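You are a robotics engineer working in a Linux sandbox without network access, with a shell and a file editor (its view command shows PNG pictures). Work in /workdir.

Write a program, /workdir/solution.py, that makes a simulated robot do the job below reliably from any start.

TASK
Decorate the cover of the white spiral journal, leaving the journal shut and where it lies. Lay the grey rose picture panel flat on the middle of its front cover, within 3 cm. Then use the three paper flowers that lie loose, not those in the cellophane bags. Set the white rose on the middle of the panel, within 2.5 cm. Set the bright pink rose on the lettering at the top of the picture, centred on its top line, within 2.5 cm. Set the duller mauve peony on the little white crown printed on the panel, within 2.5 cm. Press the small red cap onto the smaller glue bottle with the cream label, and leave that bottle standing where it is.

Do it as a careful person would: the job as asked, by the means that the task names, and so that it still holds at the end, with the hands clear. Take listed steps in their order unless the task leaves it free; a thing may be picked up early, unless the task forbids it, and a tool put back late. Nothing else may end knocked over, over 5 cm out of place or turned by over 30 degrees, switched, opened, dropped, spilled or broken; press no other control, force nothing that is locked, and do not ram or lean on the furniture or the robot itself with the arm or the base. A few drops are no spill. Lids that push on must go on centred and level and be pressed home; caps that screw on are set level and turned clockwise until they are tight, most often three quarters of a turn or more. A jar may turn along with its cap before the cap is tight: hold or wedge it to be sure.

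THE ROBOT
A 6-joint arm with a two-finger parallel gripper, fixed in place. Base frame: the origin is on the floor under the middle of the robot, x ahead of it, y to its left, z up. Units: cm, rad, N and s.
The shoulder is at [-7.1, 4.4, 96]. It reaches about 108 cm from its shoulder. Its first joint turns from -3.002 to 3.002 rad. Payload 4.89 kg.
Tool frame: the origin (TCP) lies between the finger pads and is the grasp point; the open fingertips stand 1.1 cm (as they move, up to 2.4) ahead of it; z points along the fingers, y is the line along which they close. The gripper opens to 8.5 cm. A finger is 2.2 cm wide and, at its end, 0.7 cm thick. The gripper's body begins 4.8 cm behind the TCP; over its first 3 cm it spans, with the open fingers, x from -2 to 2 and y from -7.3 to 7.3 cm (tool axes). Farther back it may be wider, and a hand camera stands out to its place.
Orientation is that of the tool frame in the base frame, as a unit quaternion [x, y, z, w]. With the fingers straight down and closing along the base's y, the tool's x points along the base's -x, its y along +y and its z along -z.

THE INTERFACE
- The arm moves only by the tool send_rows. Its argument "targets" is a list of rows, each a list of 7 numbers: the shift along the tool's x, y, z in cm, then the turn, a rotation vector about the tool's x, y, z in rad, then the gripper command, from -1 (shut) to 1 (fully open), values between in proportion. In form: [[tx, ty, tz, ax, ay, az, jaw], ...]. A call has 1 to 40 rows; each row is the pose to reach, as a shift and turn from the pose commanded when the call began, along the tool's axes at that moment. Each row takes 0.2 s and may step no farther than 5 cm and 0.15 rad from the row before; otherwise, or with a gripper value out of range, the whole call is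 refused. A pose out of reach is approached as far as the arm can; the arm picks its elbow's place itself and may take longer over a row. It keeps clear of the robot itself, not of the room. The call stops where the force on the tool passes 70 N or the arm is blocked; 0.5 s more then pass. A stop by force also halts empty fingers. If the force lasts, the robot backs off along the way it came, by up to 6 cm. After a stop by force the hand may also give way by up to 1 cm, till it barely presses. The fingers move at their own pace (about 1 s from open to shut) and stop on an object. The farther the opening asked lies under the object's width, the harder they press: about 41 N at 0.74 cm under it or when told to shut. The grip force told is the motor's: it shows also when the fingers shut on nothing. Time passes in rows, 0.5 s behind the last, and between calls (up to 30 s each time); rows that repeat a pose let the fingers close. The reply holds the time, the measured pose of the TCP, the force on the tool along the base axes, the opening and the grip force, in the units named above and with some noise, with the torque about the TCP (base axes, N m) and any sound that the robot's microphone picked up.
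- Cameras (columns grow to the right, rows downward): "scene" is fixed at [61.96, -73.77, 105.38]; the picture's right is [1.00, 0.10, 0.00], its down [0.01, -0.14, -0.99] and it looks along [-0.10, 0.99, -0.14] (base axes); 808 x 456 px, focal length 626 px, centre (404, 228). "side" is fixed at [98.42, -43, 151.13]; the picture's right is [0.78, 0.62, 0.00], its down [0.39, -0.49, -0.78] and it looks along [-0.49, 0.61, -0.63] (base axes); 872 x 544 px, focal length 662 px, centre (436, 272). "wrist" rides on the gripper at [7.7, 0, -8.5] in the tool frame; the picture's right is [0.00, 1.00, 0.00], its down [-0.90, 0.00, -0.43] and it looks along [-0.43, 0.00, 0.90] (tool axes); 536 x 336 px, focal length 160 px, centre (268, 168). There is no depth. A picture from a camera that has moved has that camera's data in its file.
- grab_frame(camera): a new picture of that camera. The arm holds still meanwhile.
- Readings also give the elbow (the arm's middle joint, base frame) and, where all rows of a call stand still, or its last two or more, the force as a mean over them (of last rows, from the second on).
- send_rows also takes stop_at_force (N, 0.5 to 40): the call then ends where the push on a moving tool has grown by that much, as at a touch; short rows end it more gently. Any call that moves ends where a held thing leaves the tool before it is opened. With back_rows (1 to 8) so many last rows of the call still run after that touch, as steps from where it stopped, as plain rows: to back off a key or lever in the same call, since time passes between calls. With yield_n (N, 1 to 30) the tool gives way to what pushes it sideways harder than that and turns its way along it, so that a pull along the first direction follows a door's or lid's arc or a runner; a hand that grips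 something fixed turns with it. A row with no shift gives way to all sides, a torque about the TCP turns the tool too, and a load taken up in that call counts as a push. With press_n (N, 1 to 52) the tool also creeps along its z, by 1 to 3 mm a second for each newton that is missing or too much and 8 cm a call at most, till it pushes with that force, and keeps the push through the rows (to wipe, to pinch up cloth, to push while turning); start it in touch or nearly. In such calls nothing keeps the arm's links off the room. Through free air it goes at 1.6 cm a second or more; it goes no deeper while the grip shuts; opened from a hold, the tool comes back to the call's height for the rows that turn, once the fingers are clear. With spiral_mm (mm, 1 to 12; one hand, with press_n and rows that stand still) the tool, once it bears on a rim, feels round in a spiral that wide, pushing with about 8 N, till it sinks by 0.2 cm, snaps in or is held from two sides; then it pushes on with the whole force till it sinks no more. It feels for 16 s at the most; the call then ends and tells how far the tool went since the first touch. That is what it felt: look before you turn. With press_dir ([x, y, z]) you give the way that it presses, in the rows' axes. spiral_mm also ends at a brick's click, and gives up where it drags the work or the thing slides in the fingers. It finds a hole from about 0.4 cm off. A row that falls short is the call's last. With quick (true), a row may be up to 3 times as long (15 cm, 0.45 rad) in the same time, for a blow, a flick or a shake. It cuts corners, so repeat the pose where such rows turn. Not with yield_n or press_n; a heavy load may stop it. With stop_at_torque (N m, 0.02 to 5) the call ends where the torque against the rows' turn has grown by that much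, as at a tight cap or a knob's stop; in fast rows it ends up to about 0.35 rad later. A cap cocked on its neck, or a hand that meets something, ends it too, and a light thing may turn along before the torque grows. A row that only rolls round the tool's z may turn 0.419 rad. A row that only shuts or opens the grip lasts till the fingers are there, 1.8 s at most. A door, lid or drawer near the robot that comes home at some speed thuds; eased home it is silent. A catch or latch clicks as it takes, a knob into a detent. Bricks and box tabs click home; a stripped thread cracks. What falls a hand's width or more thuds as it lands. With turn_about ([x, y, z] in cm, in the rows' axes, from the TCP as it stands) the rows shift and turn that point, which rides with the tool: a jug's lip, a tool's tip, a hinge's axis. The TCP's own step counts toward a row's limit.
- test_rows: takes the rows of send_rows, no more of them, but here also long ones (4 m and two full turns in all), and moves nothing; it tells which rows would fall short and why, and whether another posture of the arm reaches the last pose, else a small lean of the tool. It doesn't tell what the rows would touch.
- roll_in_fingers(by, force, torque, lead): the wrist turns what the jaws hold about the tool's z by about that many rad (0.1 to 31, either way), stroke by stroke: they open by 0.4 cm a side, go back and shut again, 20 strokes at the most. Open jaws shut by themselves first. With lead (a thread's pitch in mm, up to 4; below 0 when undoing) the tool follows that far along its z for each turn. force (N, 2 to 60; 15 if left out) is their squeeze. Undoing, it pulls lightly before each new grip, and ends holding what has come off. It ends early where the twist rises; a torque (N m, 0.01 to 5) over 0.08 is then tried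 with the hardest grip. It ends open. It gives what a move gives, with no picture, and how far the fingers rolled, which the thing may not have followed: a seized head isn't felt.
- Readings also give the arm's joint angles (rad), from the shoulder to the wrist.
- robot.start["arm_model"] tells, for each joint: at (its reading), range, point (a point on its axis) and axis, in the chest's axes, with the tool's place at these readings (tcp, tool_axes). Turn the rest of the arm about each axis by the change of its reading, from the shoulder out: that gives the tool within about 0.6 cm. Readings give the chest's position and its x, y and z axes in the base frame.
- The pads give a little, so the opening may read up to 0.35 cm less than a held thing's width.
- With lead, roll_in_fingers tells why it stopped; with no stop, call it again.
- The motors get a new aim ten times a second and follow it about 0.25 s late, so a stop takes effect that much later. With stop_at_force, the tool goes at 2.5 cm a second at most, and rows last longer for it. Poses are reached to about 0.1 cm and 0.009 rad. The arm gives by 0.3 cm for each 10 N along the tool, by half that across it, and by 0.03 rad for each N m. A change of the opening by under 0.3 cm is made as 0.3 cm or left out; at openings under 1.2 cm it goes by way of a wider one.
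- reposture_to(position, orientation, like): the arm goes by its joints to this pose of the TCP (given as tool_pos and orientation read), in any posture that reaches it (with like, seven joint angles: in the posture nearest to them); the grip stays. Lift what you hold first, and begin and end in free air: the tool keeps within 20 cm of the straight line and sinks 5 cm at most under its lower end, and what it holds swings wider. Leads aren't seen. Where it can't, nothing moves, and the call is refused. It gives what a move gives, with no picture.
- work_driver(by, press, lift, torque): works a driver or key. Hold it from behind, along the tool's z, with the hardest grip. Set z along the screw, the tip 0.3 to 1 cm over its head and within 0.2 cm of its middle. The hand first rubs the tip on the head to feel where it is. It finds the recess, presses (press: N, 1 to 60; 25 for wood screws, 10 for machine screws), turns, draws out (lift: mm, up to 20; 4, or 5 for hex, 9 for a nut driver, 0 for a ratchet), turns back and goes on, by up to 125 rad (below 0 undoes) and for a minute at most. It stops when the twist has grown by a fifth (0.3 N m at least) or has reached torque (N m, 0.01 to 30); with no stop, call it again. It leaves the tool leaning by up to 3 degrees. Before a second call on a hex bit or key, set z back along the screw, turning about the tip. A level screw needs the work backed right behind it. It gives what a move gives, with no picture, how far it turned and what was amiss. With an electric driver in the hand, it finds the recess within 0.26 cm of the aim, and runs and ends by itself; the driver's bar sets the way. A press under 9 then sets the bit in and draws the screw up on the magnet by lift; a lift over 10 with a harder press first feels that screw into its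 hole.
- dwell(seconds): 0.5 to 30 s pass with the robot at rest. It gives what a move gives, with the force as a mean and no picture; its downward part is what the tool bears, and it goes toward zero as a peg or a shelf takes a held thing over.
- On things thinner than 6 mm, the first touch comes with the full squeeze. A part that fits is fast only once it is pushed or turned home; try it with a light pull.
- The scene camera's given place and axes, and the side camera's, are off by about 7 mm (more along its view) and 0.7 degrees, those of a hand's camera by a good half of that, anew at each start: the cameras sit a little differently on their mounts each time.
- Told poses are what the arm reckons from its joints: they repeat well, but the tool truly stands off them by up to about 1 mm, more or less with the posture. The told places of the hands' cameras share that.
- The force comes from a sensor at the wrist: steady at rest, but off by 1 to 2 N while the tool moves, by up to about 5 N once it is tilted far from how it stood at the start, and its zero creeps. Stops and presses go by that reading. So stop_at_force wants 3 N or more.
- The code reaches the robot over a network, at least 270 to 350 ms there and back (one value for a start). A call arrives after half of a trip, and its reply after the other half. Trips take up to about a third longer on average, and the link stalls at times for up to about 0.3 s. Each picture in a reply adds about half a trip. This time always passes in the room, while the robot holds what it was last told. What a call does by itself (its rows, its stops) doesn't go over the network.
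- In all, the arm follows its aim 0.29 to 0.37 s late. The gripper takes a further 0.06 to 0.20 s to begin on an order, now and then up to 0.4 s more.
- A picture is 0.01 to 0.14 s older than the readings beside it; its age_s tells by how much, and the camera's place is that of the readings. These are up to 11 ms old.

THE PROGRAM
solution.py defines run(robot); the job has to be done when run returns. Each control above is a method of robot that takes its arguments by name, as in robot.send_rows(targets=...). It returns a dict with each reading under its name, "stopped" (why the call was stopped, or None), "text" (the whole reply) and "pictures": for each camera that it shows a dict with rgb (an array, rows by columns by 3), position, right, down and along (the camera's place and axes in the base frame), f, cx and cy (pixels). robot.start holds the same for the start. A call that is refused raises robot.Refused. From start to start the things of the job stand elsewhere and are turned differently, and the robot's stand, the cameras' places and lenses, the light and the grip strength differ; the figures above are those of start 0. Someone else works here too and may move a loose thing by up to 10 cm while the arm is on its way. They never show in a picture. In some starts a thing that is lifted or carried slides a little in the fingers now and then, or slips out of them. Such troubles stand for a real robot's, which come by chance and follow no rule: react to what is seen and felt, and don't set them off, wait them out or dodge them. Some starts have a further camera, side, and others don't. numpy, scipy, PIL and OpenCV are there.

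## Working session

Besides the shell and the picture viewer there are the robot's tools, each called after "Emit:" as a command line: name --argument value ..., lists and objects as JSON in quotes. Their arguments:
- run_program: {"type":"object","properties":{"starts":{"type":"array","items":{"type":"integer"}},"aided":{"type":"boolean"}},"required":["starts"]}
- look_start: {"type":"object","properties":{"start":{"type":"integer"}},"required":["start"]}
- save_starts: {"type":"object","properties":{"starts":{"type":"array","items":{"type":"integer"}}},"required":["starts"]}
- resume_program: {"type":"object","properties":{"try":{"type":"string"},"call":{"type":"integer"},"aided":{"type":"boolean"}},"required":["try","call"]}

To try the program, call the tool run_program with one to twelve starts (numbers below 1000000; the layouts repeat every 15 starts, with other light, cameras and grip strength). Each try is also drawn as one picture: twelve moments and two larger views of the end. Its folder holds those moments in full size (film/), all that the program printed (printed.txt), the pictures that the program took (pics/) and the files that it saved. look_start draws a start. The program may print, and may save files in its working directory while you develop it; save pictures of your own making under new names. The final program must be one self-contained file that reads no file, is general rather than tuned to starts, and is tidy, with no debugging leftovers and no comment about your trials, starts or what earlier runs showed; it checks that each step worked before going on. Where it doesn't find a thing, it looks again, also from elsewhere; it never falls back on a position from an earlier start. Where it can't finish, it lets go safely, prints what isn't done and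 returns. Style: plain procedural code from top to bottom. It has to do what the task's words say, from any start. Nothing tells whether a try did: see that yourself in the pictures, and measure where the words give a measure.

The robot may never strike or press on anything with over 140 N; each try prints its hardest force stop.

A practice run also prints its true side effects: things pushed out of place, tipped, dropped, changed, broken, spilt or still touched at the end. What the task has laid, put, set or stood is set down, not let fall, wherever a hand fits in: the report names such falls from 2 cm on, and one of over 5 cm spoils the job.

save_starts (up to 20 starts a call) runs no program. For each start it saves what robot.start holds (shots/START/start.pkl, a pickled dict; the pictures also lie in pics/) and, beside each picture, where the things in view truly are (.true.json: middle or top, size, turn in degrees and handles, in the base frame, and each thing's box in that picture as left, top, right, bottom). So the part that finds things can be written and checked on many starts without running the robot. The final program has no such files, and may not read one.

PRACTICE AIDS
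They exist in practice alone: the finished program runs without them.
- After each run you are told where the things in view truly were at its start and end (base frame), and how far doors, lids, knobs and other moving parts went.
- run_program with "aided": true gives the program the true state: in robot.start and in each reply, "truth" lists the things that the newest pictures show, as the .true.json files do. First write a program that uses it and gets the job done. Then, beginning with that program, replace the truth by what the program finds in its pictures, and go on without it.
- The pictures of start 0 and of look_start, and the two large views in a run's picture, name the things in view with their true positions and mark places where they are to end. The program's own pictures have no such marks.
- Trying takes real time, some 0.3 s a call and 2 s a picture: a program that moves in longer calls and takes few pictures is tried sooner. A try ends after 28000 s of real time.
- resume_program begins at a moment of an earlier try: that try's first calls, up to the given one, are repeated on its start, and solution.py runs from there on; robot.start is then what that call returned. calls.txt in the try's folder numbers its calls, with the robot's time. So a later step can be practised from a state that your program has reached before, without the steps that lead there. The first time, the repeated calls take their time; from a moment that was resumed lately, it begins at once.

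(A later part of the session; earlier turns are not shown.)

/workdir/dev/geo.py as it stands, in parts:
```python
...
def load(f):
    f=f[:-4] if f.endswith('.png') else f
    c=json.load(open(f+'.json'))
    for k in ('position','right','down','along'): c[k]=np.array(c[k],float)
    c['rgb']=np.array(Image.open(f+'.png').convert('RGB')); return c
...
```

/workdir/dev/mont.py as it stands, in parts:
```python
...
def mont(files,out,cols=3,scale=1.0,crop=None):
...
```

```bash
cd /workdir && ls && ls dev runs && cat dev/base.py && cat dev/geo.py && cat dev/e2.py && cat dev/e4.py
```

```text
dev
pics
runs
shots
solution.py
start0
tools_list.py
view
dev:
base.py
e1.py
e2.py
e3.py
e4.py
geo.py
kin.py
mont.py

runs:
002_start1
003_start0
004_start0
005_start0
006_start0
007_start0
008_start0
009_start1
010_start1
011_start1
012_start1
013_start1
014_start1
015_start12
015_start13
015_start14
015_start2
015_start3
015_start4
015_start5
015_start7
015_start8
015_start9
import numpy as np, cv2
from scipy.spatial.transform import Rotation as Rot
S={}
def note(r):
    S['r']=r; S['p']=np.array(r['tool_pos'],float); S['R']=Rot.from_quat(r['orientation']).as_matrix(); return r
def pose(yaw=0.,tilt=0.):
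    """fingers down, camera behind; tilt leans the fingers toward the heading yaw"""
    return Rot.from_euler('z',yaw).as_matrix()@Rot.from_euler('y',-tilt).as_matrix()@np.diag([-1.,1,-1])
def rows_to(p,R,jaw,step=4.5,turn=0.14):
    d=S['R'].T@(np.array(p,float)-S['p']); w=Rot.from_matrix(S['R'].T@R).as_rotvec()
    n=max(1,int(np.ceil(max(np.linalg.norm(d)/step,np.linalg.norm(w)/turn))))
    return [[*(d*k/n),*(w*k/n),jaw] for k in range(1,n+1)]
def go(p,R=None,jaw=None,step=4.5,turn=0.14,**kw):
    R=S['R'] if R is None else R
    if jaw is not None: S['jaw']=jaw
    while True:
        rows=rows_to(p,R,S['jaw'],step,turn)
        r=note(S['robot'].send_rows(targets=[[float(x) for x in q] for q in rows[:40]],**kw))
        if len(rows)<=40 or r['stopped']: break
    print('go',np.round(p,2),'->',r['tool_pos'],'F',r['contact_force'],'w',r['gripper_width'],r['grip_force'],(r['stopped'] or '')[:90])
    if not kw and np.linalg.norm(S['p']-p)>0.6: print('SHORT',r['text'][-500:])
    return r
def look(c='wrist'):
    return S['robot'].grab_frame(camera=c)['pictures'][c]
def begin(robot):
    S['robot']=robot; S['jaw']=1.; note(robot.start)
def T(name):
    for t in S['robot'].grab_frame(camera='wrist')['truth']+S['r'].get('truth',[]):
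        if t['name'].startswith(name):
            print('   truth',name,[v for k,v in t.items() if k not in('box','size','name')]); return t
def jaw(w): return w/4.25-1
def rx(a): return Rot.from_euler('x',a).as_matrix()
def ry(a): return Rot.from_euler('y',a).as_matrix()
def rz(a): return Rot.from_euler('z',a).as_matrix()
def grip(w,n=1):
    S['jaw']=jaw(w); r=note(S['robot'].send_rows(targets=[[0,0,0,0,0,0,S['jaw']]]*n))
    print('grip',w,'->',r['tool_pos'],'F',r['contact_force'],'w',r['gripper_width'],r['grip_force'],r['stopped']); return r
def repost(p,R,like):
    r=note(S['robot'].reposture_to(position=[float(x) for x in p],orientation=[float(x) for x in Rot.from_matrix(R).as_quat()],like=like))
    print('repost',r['tool_pos'],r['joint angles'],r['stopped'],r['t']); return r
import json,numpy as np,cv2
from PIL import Image
def load(f):
    f=f[:-4] if f.endswith('.png') else f
    c=json.load(open(f+'.json'))
    for k in ('position','right','down','along'): c[k]=np.array(c[k],float)
    c['rgb']=np.array(Image.open(f+'.png').convert('RGB')); return c
def project(c,P):
    d=np.asarray(P,float)-c['position']; z=d@c['along']
    return np.stack([c['cx']+c['f']*(d@c['right'])/z,c['cy']+c['f']*(d@c['down'])/z],-1)
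def top(c,x0,x1,y0,y1,z,res):
    """picture as seen from above: up=+x, left=+y"""
    xs=np.arange(x1,x0,-res); ys=np.arange(y1,y0,-res)
    X,Y=np.meshgrid(xs,ys,indexing='ij')
    uv=project(c,np.stack([X,Y,np.full_like(X,z)],-1)).astype(np.float32)-0.5
    return cv2.remap(c['rgb'],uv[...,0],uv[...,1],cv2.INTER_CUBIC)
def run(robot):
    begin(robot)
    j=np.array(T('front of')['top']); edge=j[0]-68
    go(np.array(T('rose picture')['centre'])+[0,0,20],pose(),jaw(4))
    for it in range(4):
        c=np.array(T('rose picture')['centre'])
        dx=edge+7-4.5-c[0]
        if abs(dx)<0.6: break
        for k in range(3):
            go([c[0]+3,c[1],78.3],pose(),jaw(4))
            c0=c; c=np.array(T('rose picture')['centre'])
            if np.linalg.norm(c-c0)<0.5: break
        r=go([c[0]+3,c[1],76],stop_at_force=3)
        go(S['p'],press_n=4)
        c=np.array(T('rose picture')['centre']); dx=edge+7-4.5-c[0]
        r=go(S['p']+[dx,0,0],step=0.6,press_n=4); T('rose picture')
        go(S['p']+[0,0,2])
    c=np.array(T('rose picture')['centre'])
    h=np.radians(35); u=np.array([np.cos(h),np.sin(h),0])
    R=pose(h,np.pi/2,)@rz(np.pi/2)
    tip=np.array([edge-1.3,c[1],75.15]); g=tip-2.4*u
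    go([35,50,105],pose())
    A=[55,22,105]; B=[40,58,108]; RB=pose(np.radians(80),np.radians(70))@rz(np.pi/2)
    go(A,pose())
    repost(B,RB,[0.6,.3,0,1.6,-0.1,-0.85,-1.9])
    go(g-7*u+[0,0,20],R,jaw(3))
    go(g-7*u,R,jaw(3)); T('rose picture')
    go(g,R,step=2); T('rose picture')
    grip(0); T('rose picture')
    go(g+[0,0,1],R,step=1); T('rose picture')
    a=np.radians(25)
    off=np.array([c[0],c[1],75.15])-g
    R2=ry(a)@R
    def at(cen,a): return np.array(cen)-ry(a)@off
    go(at([c[0],c[1],81],a),R2,step=2,turn=0.08); T('rose picture')
    go(at([75,50,83],a),R2,step=3); T('rose picture')
    go(at([j[0],j[1],83],a),R2,step=3); T('rose picture')
    p=at([j[0]+0.6,j[1],77.2+7*np.sin(a)],a)
    go(p,R2,step=1); T('rose picture')
    for w in (1,2,3,4,5,6,7): grip(w)
    T('rose picture')
    go(p+[0,0,-3],R2,step=0.5,stop_at_force=3); T('rose picture'); 
    go(S['p']+[0,0,0.3],R2)
    go(S['p']+[-6,0,0],R2,step=0.5); T('rose picture')
    go(S['p']+[-5,0,15],R2)
    go(B,RB)
    repost(A,pose(),[0.2,0.1,0,1.7,1.8,1.57,0.2])
    go([88,26,95],pose(0.2,0.1)); T('rose picture')
import json
def run(robot):
    begin(robot)
    seen={}
    def shot(tag):
        g=robot.grab_frame(camera='wrist')
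        for t in g['truth']: seen[t['name']+str(t.get('centre',''))]=t
        log.append(dict(tag=tag,truth=g['truth'],pos=S['r']['tool_pos'],quat=S['r']['orientation'],q=S['r']['joint angles']))
    log=[]
    def v(tag,p,yaw=0,tilt=0):
        go(p,pose(np.radians(yaw),np.radians(tilt)),1); shot(tag)
    go([S['p'][0],S['p'][1],105])
    v('near',[40,0,105])
    v('near2',[42,25,103])
    v('edge',[30,52,98])
    v('panel',[45,55,92])
    v('cal1',[66,36,93],-50)
    v('cal2',[66,36,93],30)
    v('cal3',[66,36,93],115)
    v('roses',[84,38,90],25)
    v('journal',[88,22,98],10)
    json.dump(log,open('log.json','w'))
```

```bash
cd /workdir && cat dev/kin.py dev/mont.py; ls runs/015_start2 runs/015_start2/pics; cat runs/015_start2/pics/001_wrist.json 2>/dev/null || true; cat shots/2/pics/000_wrist.json; cat shots/2/pics/000_wrist.true.json | head -80
```

```text
import pickle,numpy as np
from scipy.spatial.transform import Rotation as Rot
M=pickle.load(open('/workdir/shots/0/start.pkl','rb'))['arm_model']
CH=np.array([0,0,96.])
def fk(q):
    R=np.eye(3);t=np.zeros(3);P=[];A=[]
    for a,p,q0,qq in zip(M['axis'],M['point'],M['at'],q):
        a=np.array(a);p=np.array(p)
        P.append(R@p+t+CH);A.append(R@a)
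        Rj=Rot.from_rotvec(a*(qq-q0)).as_matrix()
        t=t+R@(p-Rj@p);R=R@Rj
    return R@M['tcp']+t+CH,R@np.array(M['tool_axes']).T,np.array(P),np.array(A)
def ik(p,R,q):
    q=np.array(q,float);lo,hi=np.array(M['range']).T
    for i in range(200):
        pp,RR,P,A=fk(q)
        e=np.r_[(p-pp)/30,Rot.from_matrix(R@RR.T).as_rotvec()]
        if np.linalg.norm(e)<1e-4:break
        J=np.vstack([np.cross(A,pp-P).T/30,A.T])
        d=J.T@np.linalg.solve(J@J.T+1e-3*np.eye(6),e)
        q=np.clip(q+d*min(1,0.3/np.abs(d).max()),lo,hi)
    return q,np.linalg.norm(e)
def pose(yaw=0.,tilt=0.,roll=0.):
    return Rot.from_euler('z',yaw).as_matrix()@Rot.from_euler('y',-tilt).as_matrix()@np.diag([-1.,1,-1])@Rot.from_euler('z',roll).as_matrix()
import sys,glob
from PIL import Image, ImageDraw
def mont(files,out,cols=3,scale=1.0,crop=None):
    ims=[Image.open(f).convert('RGB') for f in files]
    if crop: ims=[i.crop(crop) for i in ims]
    ims=[i.resize((int(i.width*scale),int(i.height*scale)),Image.LANCZOS) for i in ims]
    w=max(i.width for i in ims);h=max(i.height for i in ims)
    M=Image.new('RGB',(cols*w,((len(ims)+cols-1)//cols)*h))
    for k,i in enumerate(ims):
        ImageDraw.Draw(i).text((3,3),files[k].split('/')[-1],fill=(255,255,0))
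        M.paste(i,((k%cols)*w,(k//cols)*h))
    M.save(out)
if __name__=='__main__':
    mont(sys.argv[4:],sys.argv[1],int(sys.argv[2]),float(sys.argv[3]))
runs/015_start2:
calls.txt
film
film.png
log.json
pics
printed.txt
solution.py

runs/015_start2/pics:
000_scene.json
000_scene.png
000_side.json
000_side.png
000_wrist.json
000_wrist.png
003_wrist.json
003_wrist.png
006_wrist.json
006_wrist.png
009_wrist.json
009_wrist.png
011_wrist.json
011_wrist.png
014_wrist.json
014_wrist.png
016_wrist.json
016_wrist.png
019_wrist.json
019_wrist.png
021_wrist.json
021_wrist.png
024_wrist.json
024_wrist.png
{"position": [10.73, 52.96, 109.82], "right": [-0.0004, 1.0, 0.0008], "down": [0.9025, 0.0, 0.4307], "along": [0.4307, 0.0009, -0.9025], "f": 159.6, "cx": 268.0, "cy": 168.0, "age_s": 0.038}{"time_s": 0.0, "things": [{"name": "rose picture panel", "centre": [28.0, 51.2, 75.1], "size": [10.6, 14.0, 0.1], "yaw": -90.0, "tilt": 0, "foot_top_z": [75.0, 75.1], "box": [236, 141, 282, 193]}, {"name": "front of the white journal", "top": [91.0, 21.2, 77.0], "size": [12.8, 18.8], "yaw": -90.0}, {"name": "full-blown white paper rose", "centre": [77.9, 37.5, 76.0], "size": [3.5, 3.4, 1.6], "yaw": -90.0, "tilt": 0, "foot_top_z": [75.2, 76.8]}, {"name": "full-blown pink paper rose", "centre": [78.7, 40.8, 76.0], "size": [3.4, 3.2, 1.6], "yaw": -90.0, "tilt": 0, "foot_top_z": [75.2, 76.8]}, {"name": "back of the picture panel, along its top edge", "top": [33.4, 51.2, 75.0], "size": [11.0, 5.4], "yaw": 90.0}, {"name": "paper peony", "centre": [54.1, 40.5, 76.0], "size": [6.5, 2.7, 1.7], "yaw": -90.0, "tilt": 0, "foot_top_z": [75.2, 76.9], "box": [227, 241, 238, 249]}, {"name": "lower right corner of the picture panel", "top": [24.4, 48.4, 75.1], "size": [2.8, 2.8], "yaw": -90.0}, {"name": "paper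 glue bottle", "centre": [30.9, -14.9, 80.6], "size": [3.4, 3.4, 11.3], "yaw": -172.0, "tilt": 0, "foot_top_z": [75.0, 86.3], "box": [0, 175, 8, 188]}, {"name": "white card offcut", "centre": [52.5, 58.0, 75.0], "corners": [[53.6, 62.9, 75.0], [52.2, 63.0, 75.0], [51.5, 53.1, 75.0], [52.9, 53.0, 75.0]], "top_z": 75.0, "own_corners": [[52.2, 63.0, 75.0], [51.5, 53.1, 75.0], [52.9, 53.0, 75.0], [53.6, 62.9, 75.0]], "lies_open": 1.0, "box": [267, 236, 299, 241]}]}
```

```bash
cd /workdir && python3 dev/mont.py view/s2.png 3 1.0 runs/015_start2/pics/0{00,03,06,09,11,14,16,19,21,24}_wrist.png && python3 - <<'E'
import json
for k in (2,):
    L=json.load(open(f'runs/015_start{k}/log.json'))
    for l in L: print(l['tag'],l['pos'],l['quat'],l['q'],[t['name'] for t in l['truth']])
E
cat runs/015_start2/pics/003_wrist.json
```

```text
near [39.94, 0.04, 104.97] [0.0, 1.0, 0.002, 0.0] [-0.407, -0.428, 0.0, 2.14, 1.71, 1.567, -0.407] ['rose picture panel', 'front of the white journal', 'full-blown white paper rose', 'full-blown pink paper rose', 'back of the picture panel, along its top edge', 'paper peony', 'lower right corner of the picture panel', 'paper glue bottle', 'red nozzle cap', 'ivory paper rosebud', 'small pale pink paper rose', 'small pale pink paper rose', 'small pale pink paper rose', 'pale pink paper rosebud', 'small pale pink paper rose', 'medium pale pink paper rose']
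near2 [41.97, 24.96, 102.89] [0.0, 1.0, -0.003, -0.002] [0.298, -0.138, 0.0, 1.991, 1.85, 1.576, 0.298] ['rose picture panel', 'front of the white journal', 'full-blown white paper rose', 'full-blown pink paper rose', 'back of the picture panel, along its top edge', 'paper peony', 'lower right corner of the picture panel', 'paper glue bottle', 'card sheet', 'red nozzle cap', 'craft mat', 'white card offcut', 'lace border strip', 'black card offcut']
edge [30.02, 52.02, 98.01] [0.0, 1.0, -0.001, 0.002] [0.904, 0.227, 0.0, 1.742, 1.97, 1.574, 0.904] ['rose picture panel', 'front of the white journal', 'full-blown white paper rose', 'full-blown pink paper rose', 'back of the picture panel, along its top edge', 'paper peony', 'lower right corner of the picture panel', 'paper glue bottle', 'white card offcut', 'black card offcut']
panel [45.1, 54.99, 91.95] [0.001, 1.0, 0.0, 0.0] [0.752, 0.51, 0.0, 1.508, 2.018, 1.571, 0.754] ['rose picture panel', 'front of the white journal', 'full-blown white paper rose', 'full-blown pink paper rose', 'back of the picture panel, along its top edge', 'paper peony', 'lower right corner of the picture panel', 'paper glue bottle', 'white card offcut', 'black card offcut', 'brown journal cover', 'first chipboard page of the brown journal', 'second chipboard page of the brown journal', 'third chipboard page of the brown journal', 'fourth chipboard page of the brown journal', 'fifth chipboard page of the brown journal']
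cal1 [66.05, 35.97, 92.95] [0.42, 0.907, 0.002, -0.003] [0.346, 0.557, 0.0, 1.405, 1.96, 1.564, 1.213] ['rose picture panel', 'front of the white journal', 'full-blown white paper rose', 'full-blown pink paper rose', 'back of the picture panel, along its top edge', 'paper peony', 'lower right corner of the picture panel', 'paper glue bottle', 'large cream paper rose', 'large deep pink paper rose', 'card sheet', 'large cream paper rose', 'bag of deep pink roses', 'medium deep pink paper rose', 'large deep pink paper rose', 'small pale pink paper rose']
cal2 [65.99, 36.08, 92.97] [-0.259, 0.966, 0.0, 0.001] [0.349, 0.557, 0.0, 1.405, 1.962, 1.571, -0.175] ['rose picture panel', 'front of the white journal', 'full-blown white paper rose', 'full-blown pink paper rose', 'back of the picture panel, along its top edge', 'paper peony', 'lower right corner of the picture panel', 'paper glue bottle', 'large cream paper rose', 'large deep pink paper rose', 'card sheet', 'large cream paper rose', 'bag of deep pink roses', 'medium deep pink paper rose', 'large deep pink paper rose', 'small pale pink paper rose']
cal3 [65.98, 36.0, 93.02] [0.842, -0.539, 0.003, 0.001] [0.349, 0.555, 0.0, 1.407, 1.962, 1.576, -1.655] ['rose picture panel', 'front of the white journal', 'full-blown white paper rose', 'full-blown pink paper rose', 'back of the picture panel, along its top edge', 'paper peony', 'lower right corner of the picture panel', 'paper glue bottle', 'large cream paper rose', 'large deep pink paper rose', 'card sheet', 'large cream paper rose', 'bag of deep pink roses', 'medium deep pink paper rose', 'large deep pink paper rose', 'small pale pink paper rose']
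roses [83.95, 37.97, 89.87] [-0.216, 0.976, 0.002, -0.001] [0.297, 1.04, 0.0, 0.62, 1.656, 1.567, -0.14] ['rose picture panel', 'front of the white journal', 'full-blown white paper rose', 'full-blown pink paper rose', 'back of the picture panel, along its top edge', 'paper peony', 'lower right corner of the picture panel', 'paper glue bottle', 'medium deep pink paper rose', 'large deep pink paper rose', 'large cream paper rose', 'bag of deep pink roses', 'small pale pink paper rose', 'large deep pink paper rose', 'large cream paper rose', 'empty cellophane bag']
journal [88.03, 22.06, 98.14] [-0.087, 0.996, -0.001, 0.0] [0.105, 0.956, 0.0, 0.567, 1.524, 1.573, -0.07] ['rose picture panel', 'front of the white journal', 'full-blown white paper rose', 'full-blown pink paper rose', 'back of the picture panel, along its top edge', 'paper peony', 'lower right corner of the picture panel', 'paper glue bottle', 'white journal cover', 'first chipboard page of the white journal', 'second chipboard page of the white journal', 'third chipboard page of the white journal', 'fourth chipboard page of the white journal', 'fifth chipboard page of the white journal', 'sixth chipboard page of the white journal', 'seventh chipboard page of the white journal']
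{"position": [32.26, 0.02, 113.48], "right": [-0.0002, 1.0, 0.0001], "down": [0.9024, 0.0002, 0.4309], "along": [0.4309, 0.0003, -0.9024], "f": 159.6, "cx": 268.0, "cy": 168.0, "age_s": 0.033}
```

View /workdir/view/s2.png

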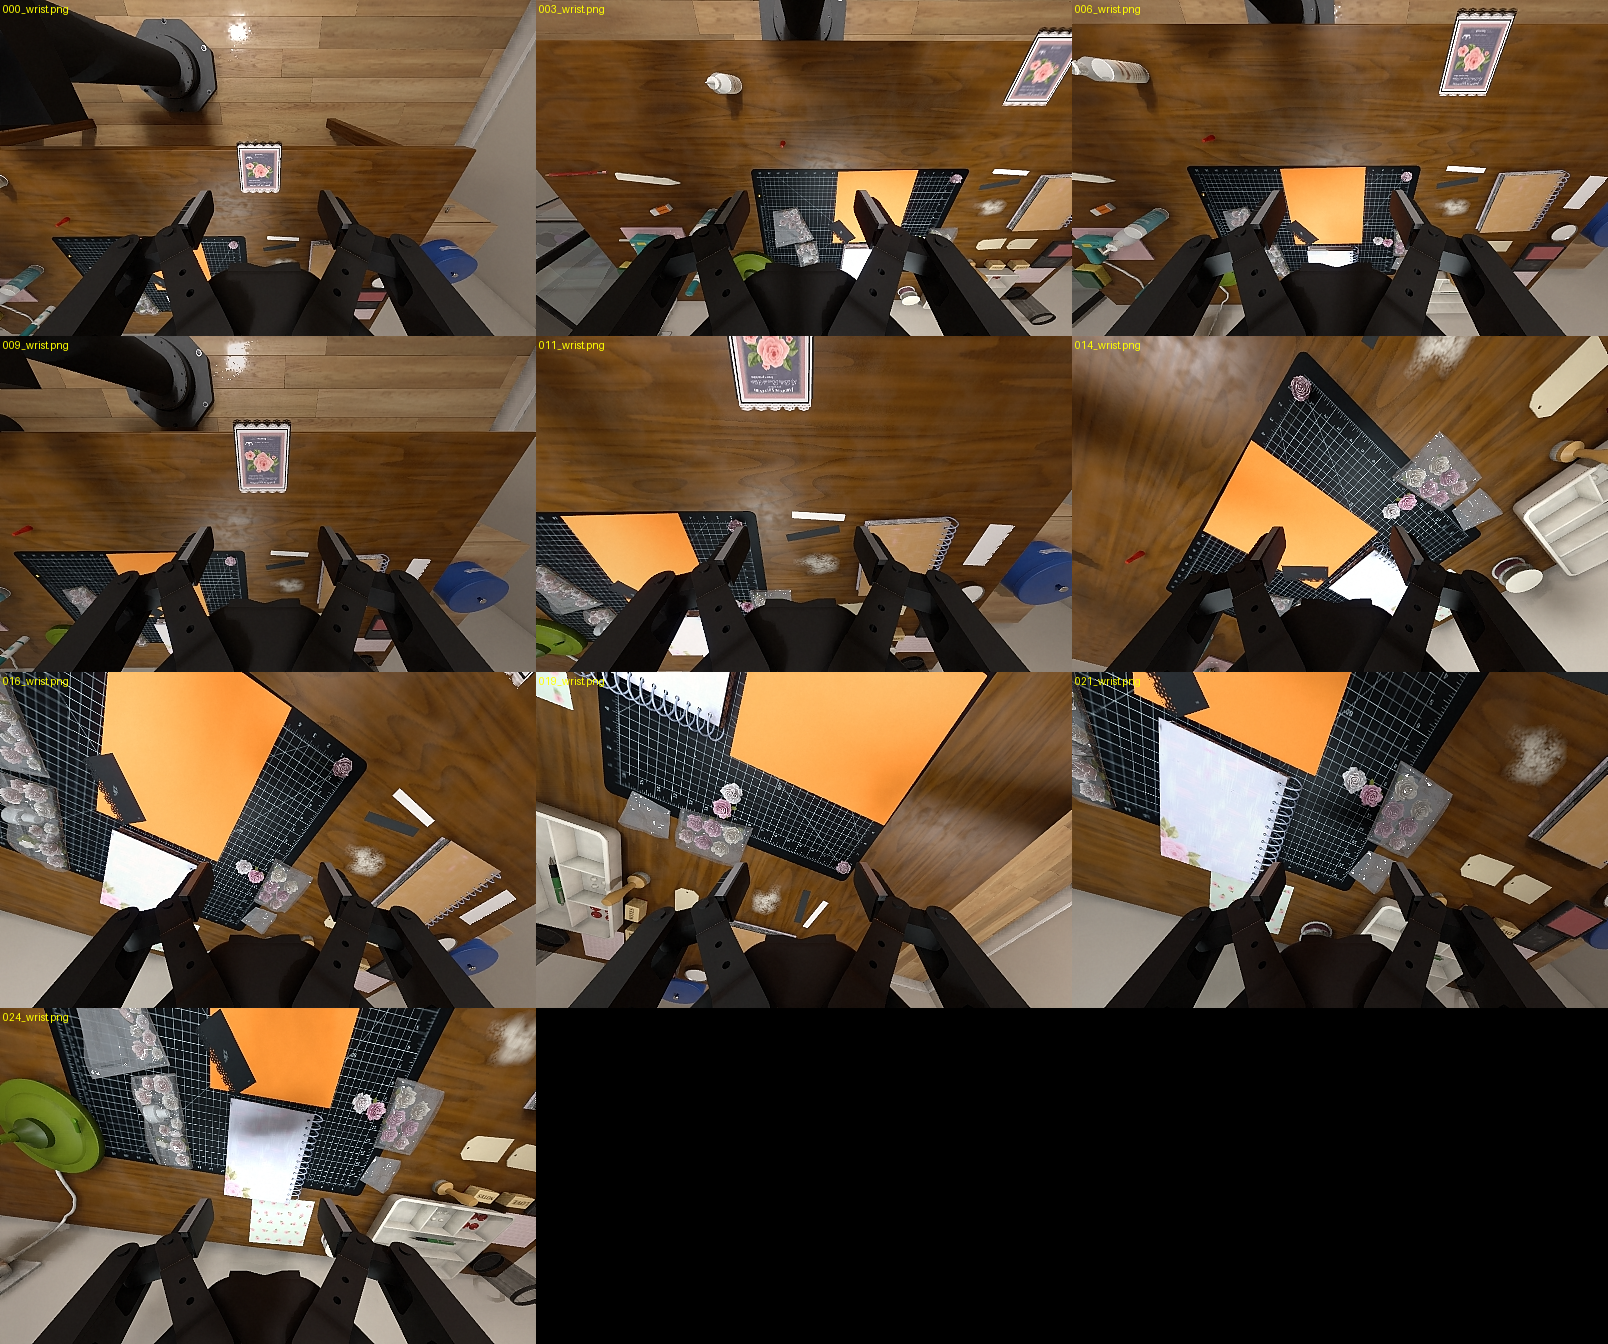

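```bash
cd /workdir && python3 - <<'E'
import json,glob
names=['rose picture panel','front of the white journal','full-blown white paper rose','full-blown pink paper rose','paper peony','paper glue bottle','red nozzle cap']
for k in range(15):
    d={}
    for f in glob.glob(f'shots/{k}/pics/*.true.json'):
        for t in json.load(open(f))['things']:
            if t['name'] in names: d[t['name']]=t
    print(k,' | '.join('%s %s'%(' '.join('%.1f'%v for v in (d[n].get('centre') or d[n].get('top'))[:2]),int(d[n]['yaw'])) if n in d else '-' for n in names), 'side' if glob.glob(f'shots/{k}/pics/*side*') else '')
import pickle
for k in range(15):
    s=pickle.load(open(f'shots/{k}/start.pkl','rb')); print(k,s['tool_pos'],s['orientation'],s['pictures']['wrist']['f'],s['pictures']['wrist']['rgb'].shape,s.get('chest position'))
E
```

```text
0 37.4 58.8 -90 | 91.0 26.2 -90 | 77.9 42.5 -90 | 78.7 45.8 -90 | 58.5 41.4 -90 | 34.7 12.8 157 | - side
1 48.9 52.2 -90 | 96.0 21.2 -90 | 82.9 37.5 -90 | 83.7 40.8 -90 | 70.7 38.3 -90 | 41.4 13.4 -144 | - side
2 28.0 51.2 -90 | 91.0 21.2 -90 | 77.9 37.5 -90 | 78.7 40.8 -90 | 54.1 40.5 -90 | 30.9 -14.9 -172 | - side
3 44.3 57.8 -90 | 96.0 26.2 -90 | 82.9 42.5 -90 | 83.7 45.8 -90 | 68.7 44.0 -90 | 33.7 17.9 -131 | 49.0 0.0 -90 side
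4 44.6 53.1 -90 | 96.0 21.2 -90 | 82.9 37.5 -90 | 83.7 40.8 -90 | 72.9 37.6 -90 | 52.8 13.9 124 | 49.0 -5.0 -90 side
5 37.9 53.4 -90 | 91.0 21.2 -90 | 77.9 37.5 -90 | 78.7 40.8 -90 | 62.3 39.9 -90 | 47.9 2.6 63 | 44.0 -5.0 -90 side
6 41.0 52.8 -90 | 96.0 21.2 -90 | 82.9 37.5 -90 | 83.7 40.8 -90 | 64.4 36.9 -90 | 36.1 0.0 -90 | 49.0 -5.0 -90 side
7 40.1 54.9 -90 | 96.0 21.2 -90 | 82.9 37.5 -90 | 83.7 40.8 -90 | 92.4 37.4 -90 | 31.0 13.0 -178 | - side
8 38.4 49.5 -90 | 96.0 16.2 -90 | 82.9 32.5 -90 | 83.7 35.8 -90 | 66.9 35.1 -90 | 41.9 9.1 149 | - side
9 39.7 52.6 -90 | 96.0 21.2 -90 | 84.0 35.3 47 | 83.7 40.8 -90 | 65.0 40.5 -90 | 43.7 -5.8 -21 | - side
10 46.0 54.0 -90 | 96.0 21.2 -90 | 82.9 37.5 -90 | 83.7 40.8 -90 | 60.4 40.8 -90 | 37.5 -8.1 132 | - side
11 37.3 57.2 -90 | 91.0 26.2 -90 | 77.9 42.5 -90 | 78.7 45.8 -90 | 61.3 42.4 -90 | 40.3 7.2 61 | 44.0 0.0 -90 side
12 41.7 53.0 -90 | 91.0 21.2 -90 | 77.9 37.5 -90 | 78.7 40.8 -90 | 69.9 38.3 -90 | 36.9 24.2 -21 | 44.0 -5.0 -90 side
13 37.3 51.5 -90 | 91.0 21.2 -90 | 79.8 35.4 67 | 78.7 40.8 -90 | 59.9 37.0 -90 | 44.9 9.2 44 | 44.0 -5.0 -90 side
14 38.9 59.9 -90 | 96.0 26.2 -90 | 82.9 42.5 -90 | 83.7 45.8 -90 | 67.1 44.8 -90 | 40.9 17.5 85 | - side
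0 [11.06, 56.6, 101.1] [0.0, 1.0, 0.0, 0.0] 159.6 (336, 536, 3) [0.01, -0.01, 96.0]
1 [45.69, 35.56, 107.43] [0.0, 1.0, 0.0, 0.0] 159.6 (336, 536, 3) [-0.01, 0.01, 95.98]
2 [18.43, 52.94, 101.33] [0.0, 1.0, 0.0, 0.0] 159.6 (336, 536, 3) [-0.01, 0.01, 96.0]
3 [55.04, 3.01, 108.44] [0.0, 1.0, 0.0, 0.0] 159.6 (336, 536, 3) [0.01, 0.0, 96.01]
4 [54.9, 11.21, 108.96] [0.0, 1.0, 0.0, 0.0] 159.6 (336, 536, 3) [-0.01, 0.01, 95.99]
5 [54.11, -14.59, 110.33] [0.0, 1.0, 0.0, 0.0] 159.6 (336, 536, 3) [-0.01, -0.01, 96.02]
6 [57.66, 15.96, 105.47] [0.001, 1.0, 0.0, 0.0] 159.6 (336, 536, 3) [0.0, 0.0, 96.01]
7 [42.21, 30.83, 106.33] [0.0, 1.0, 0.0, -0.001] 159.6 (336, 536, 3) [-0.0, -0.02, 95.99]
8 [33.29, 43.57, 103.97] [0.0, 1.0, 0.001, 0.001] 159.6 (336, 536, 3) [0.02, 0.0, 96.0]
9 [40.23, 35.81, 101.58] [0.0, 1.0, 0.0, 0.0] 159.6 (336, 536, 3) [0.0, -0.03, 96.0]
10 [20.6, 58.24, 108.5] [0.0, 1.0, 0.0, 0.0] 159.6 (336, 536, 3) [-0.01, -0.01, 96.0]
11 [54.68, 12.21, 105.84] [0.0, 1.0, 0.0, 0.0] 159.6 (336, 536, 3) [-0.0, 0.01, 96.0]
12 [55.22, 3.66, 106.23] [0.0, 1.0, 0.0, 0.0] 159.6 (336, 536, 3) [-0.02, 0.01, 96.0]
13 [57.36, 5.14, 109.96] [0.0, 1.0, 0.0, 0.0] 159.6 (336, 536, 3) [-0.01, -0.02, 96.01]
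14 [34.02, 45.2, 106.28] [-0.001, 1.0, 0.0, 0.0] 159.6 (336, 536, 3) [0.0, -0.01, 96.03]
```

```bash
cd /workdir && python3 dev/mont.py view/s3.png 3 1.0 runs/015_start*/pics/003_wrist.png runs/015_start{3,4}/pics/024_wrist.png; ls runs/015_start*/pics | grep wrist.png | sort | uniq -c
```

```text
     10 000_wrist.png
     10 003_wrist.png
     10 006_wrist.png
      9 008_wrist.png
      1 009_wrist.png
     10 011_wrist.png
      9 013_wrist.png
      1 014_wrist.png
     10 016_wrist.png
      9 018_wrist.png
      1 019_wrist.png
     10 021_wrist.png
      9 023_wrist.png
      1 024_wrist.pngTraceback (most recent call last):
  File "/workdir/dev/mont.py", line 14, in <module>
    mont(sys.argv[4:],sys.argv[1],int(sys.argv[2]),float(sys.argv[3]))
    ~~~~^^^^^^^^^^^^^^^^^^^^^^^^^^^^^^^^^^^^^^^^^^^^^^^^^^^^^^^^^^^^^^
  File "/workdir/dev/mont.py", line 4, in mont
    ims=[Image.open(f).convert('RGB') for f in files]
         ~~~~~~~~~~^^^
    fp = builtins.open(filename, "rb")
FileNotFoundError: [Errno 2] No such file or directory: 'runs/015_start3/pics/024_wrist.png'
```

```bash
cd /workdir && cat > dev/data.py <<'E'
import glob,json,numpy as np,sys
sys.path.insert(0,'/workdir/dev')
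from geo import load
from scipy.spatial.transform import Rotation as Rot
STARTS=[2,3,4,5,7,8,9,12,13,14]
def survey(k):
    L=json.load(open(f'/workdir/runs/015_start{k}/log.json'))
    fs=sorted(glob.glob(f'/workdir/runs/015_start{k}/pics/*_wrist.png'))[1:]
    out={};truth={}
    for l,f in zip(L,fs):
        c=load(f); c['file']=f; c['tool']=np.array(l['pos']); c['R']=Rot.from_quat(l['quat']).as_matrix(); out[l['tag']]=c
        for t in l['truth']: truth.setdefault(t['name'],t)
    return out,truth
E
python3 - <<'E'
import sys; sys.path.insert(0,'/workdir/dev')
from data import *; from mont import mont
for tag in ('near','roses'):
    mont([survey(k)[0][tag]['file'] for k in STARTS[1:]],f'/workdir/view/m_{tag}.png',3,1.0)
E
```

```text
(no output)
```

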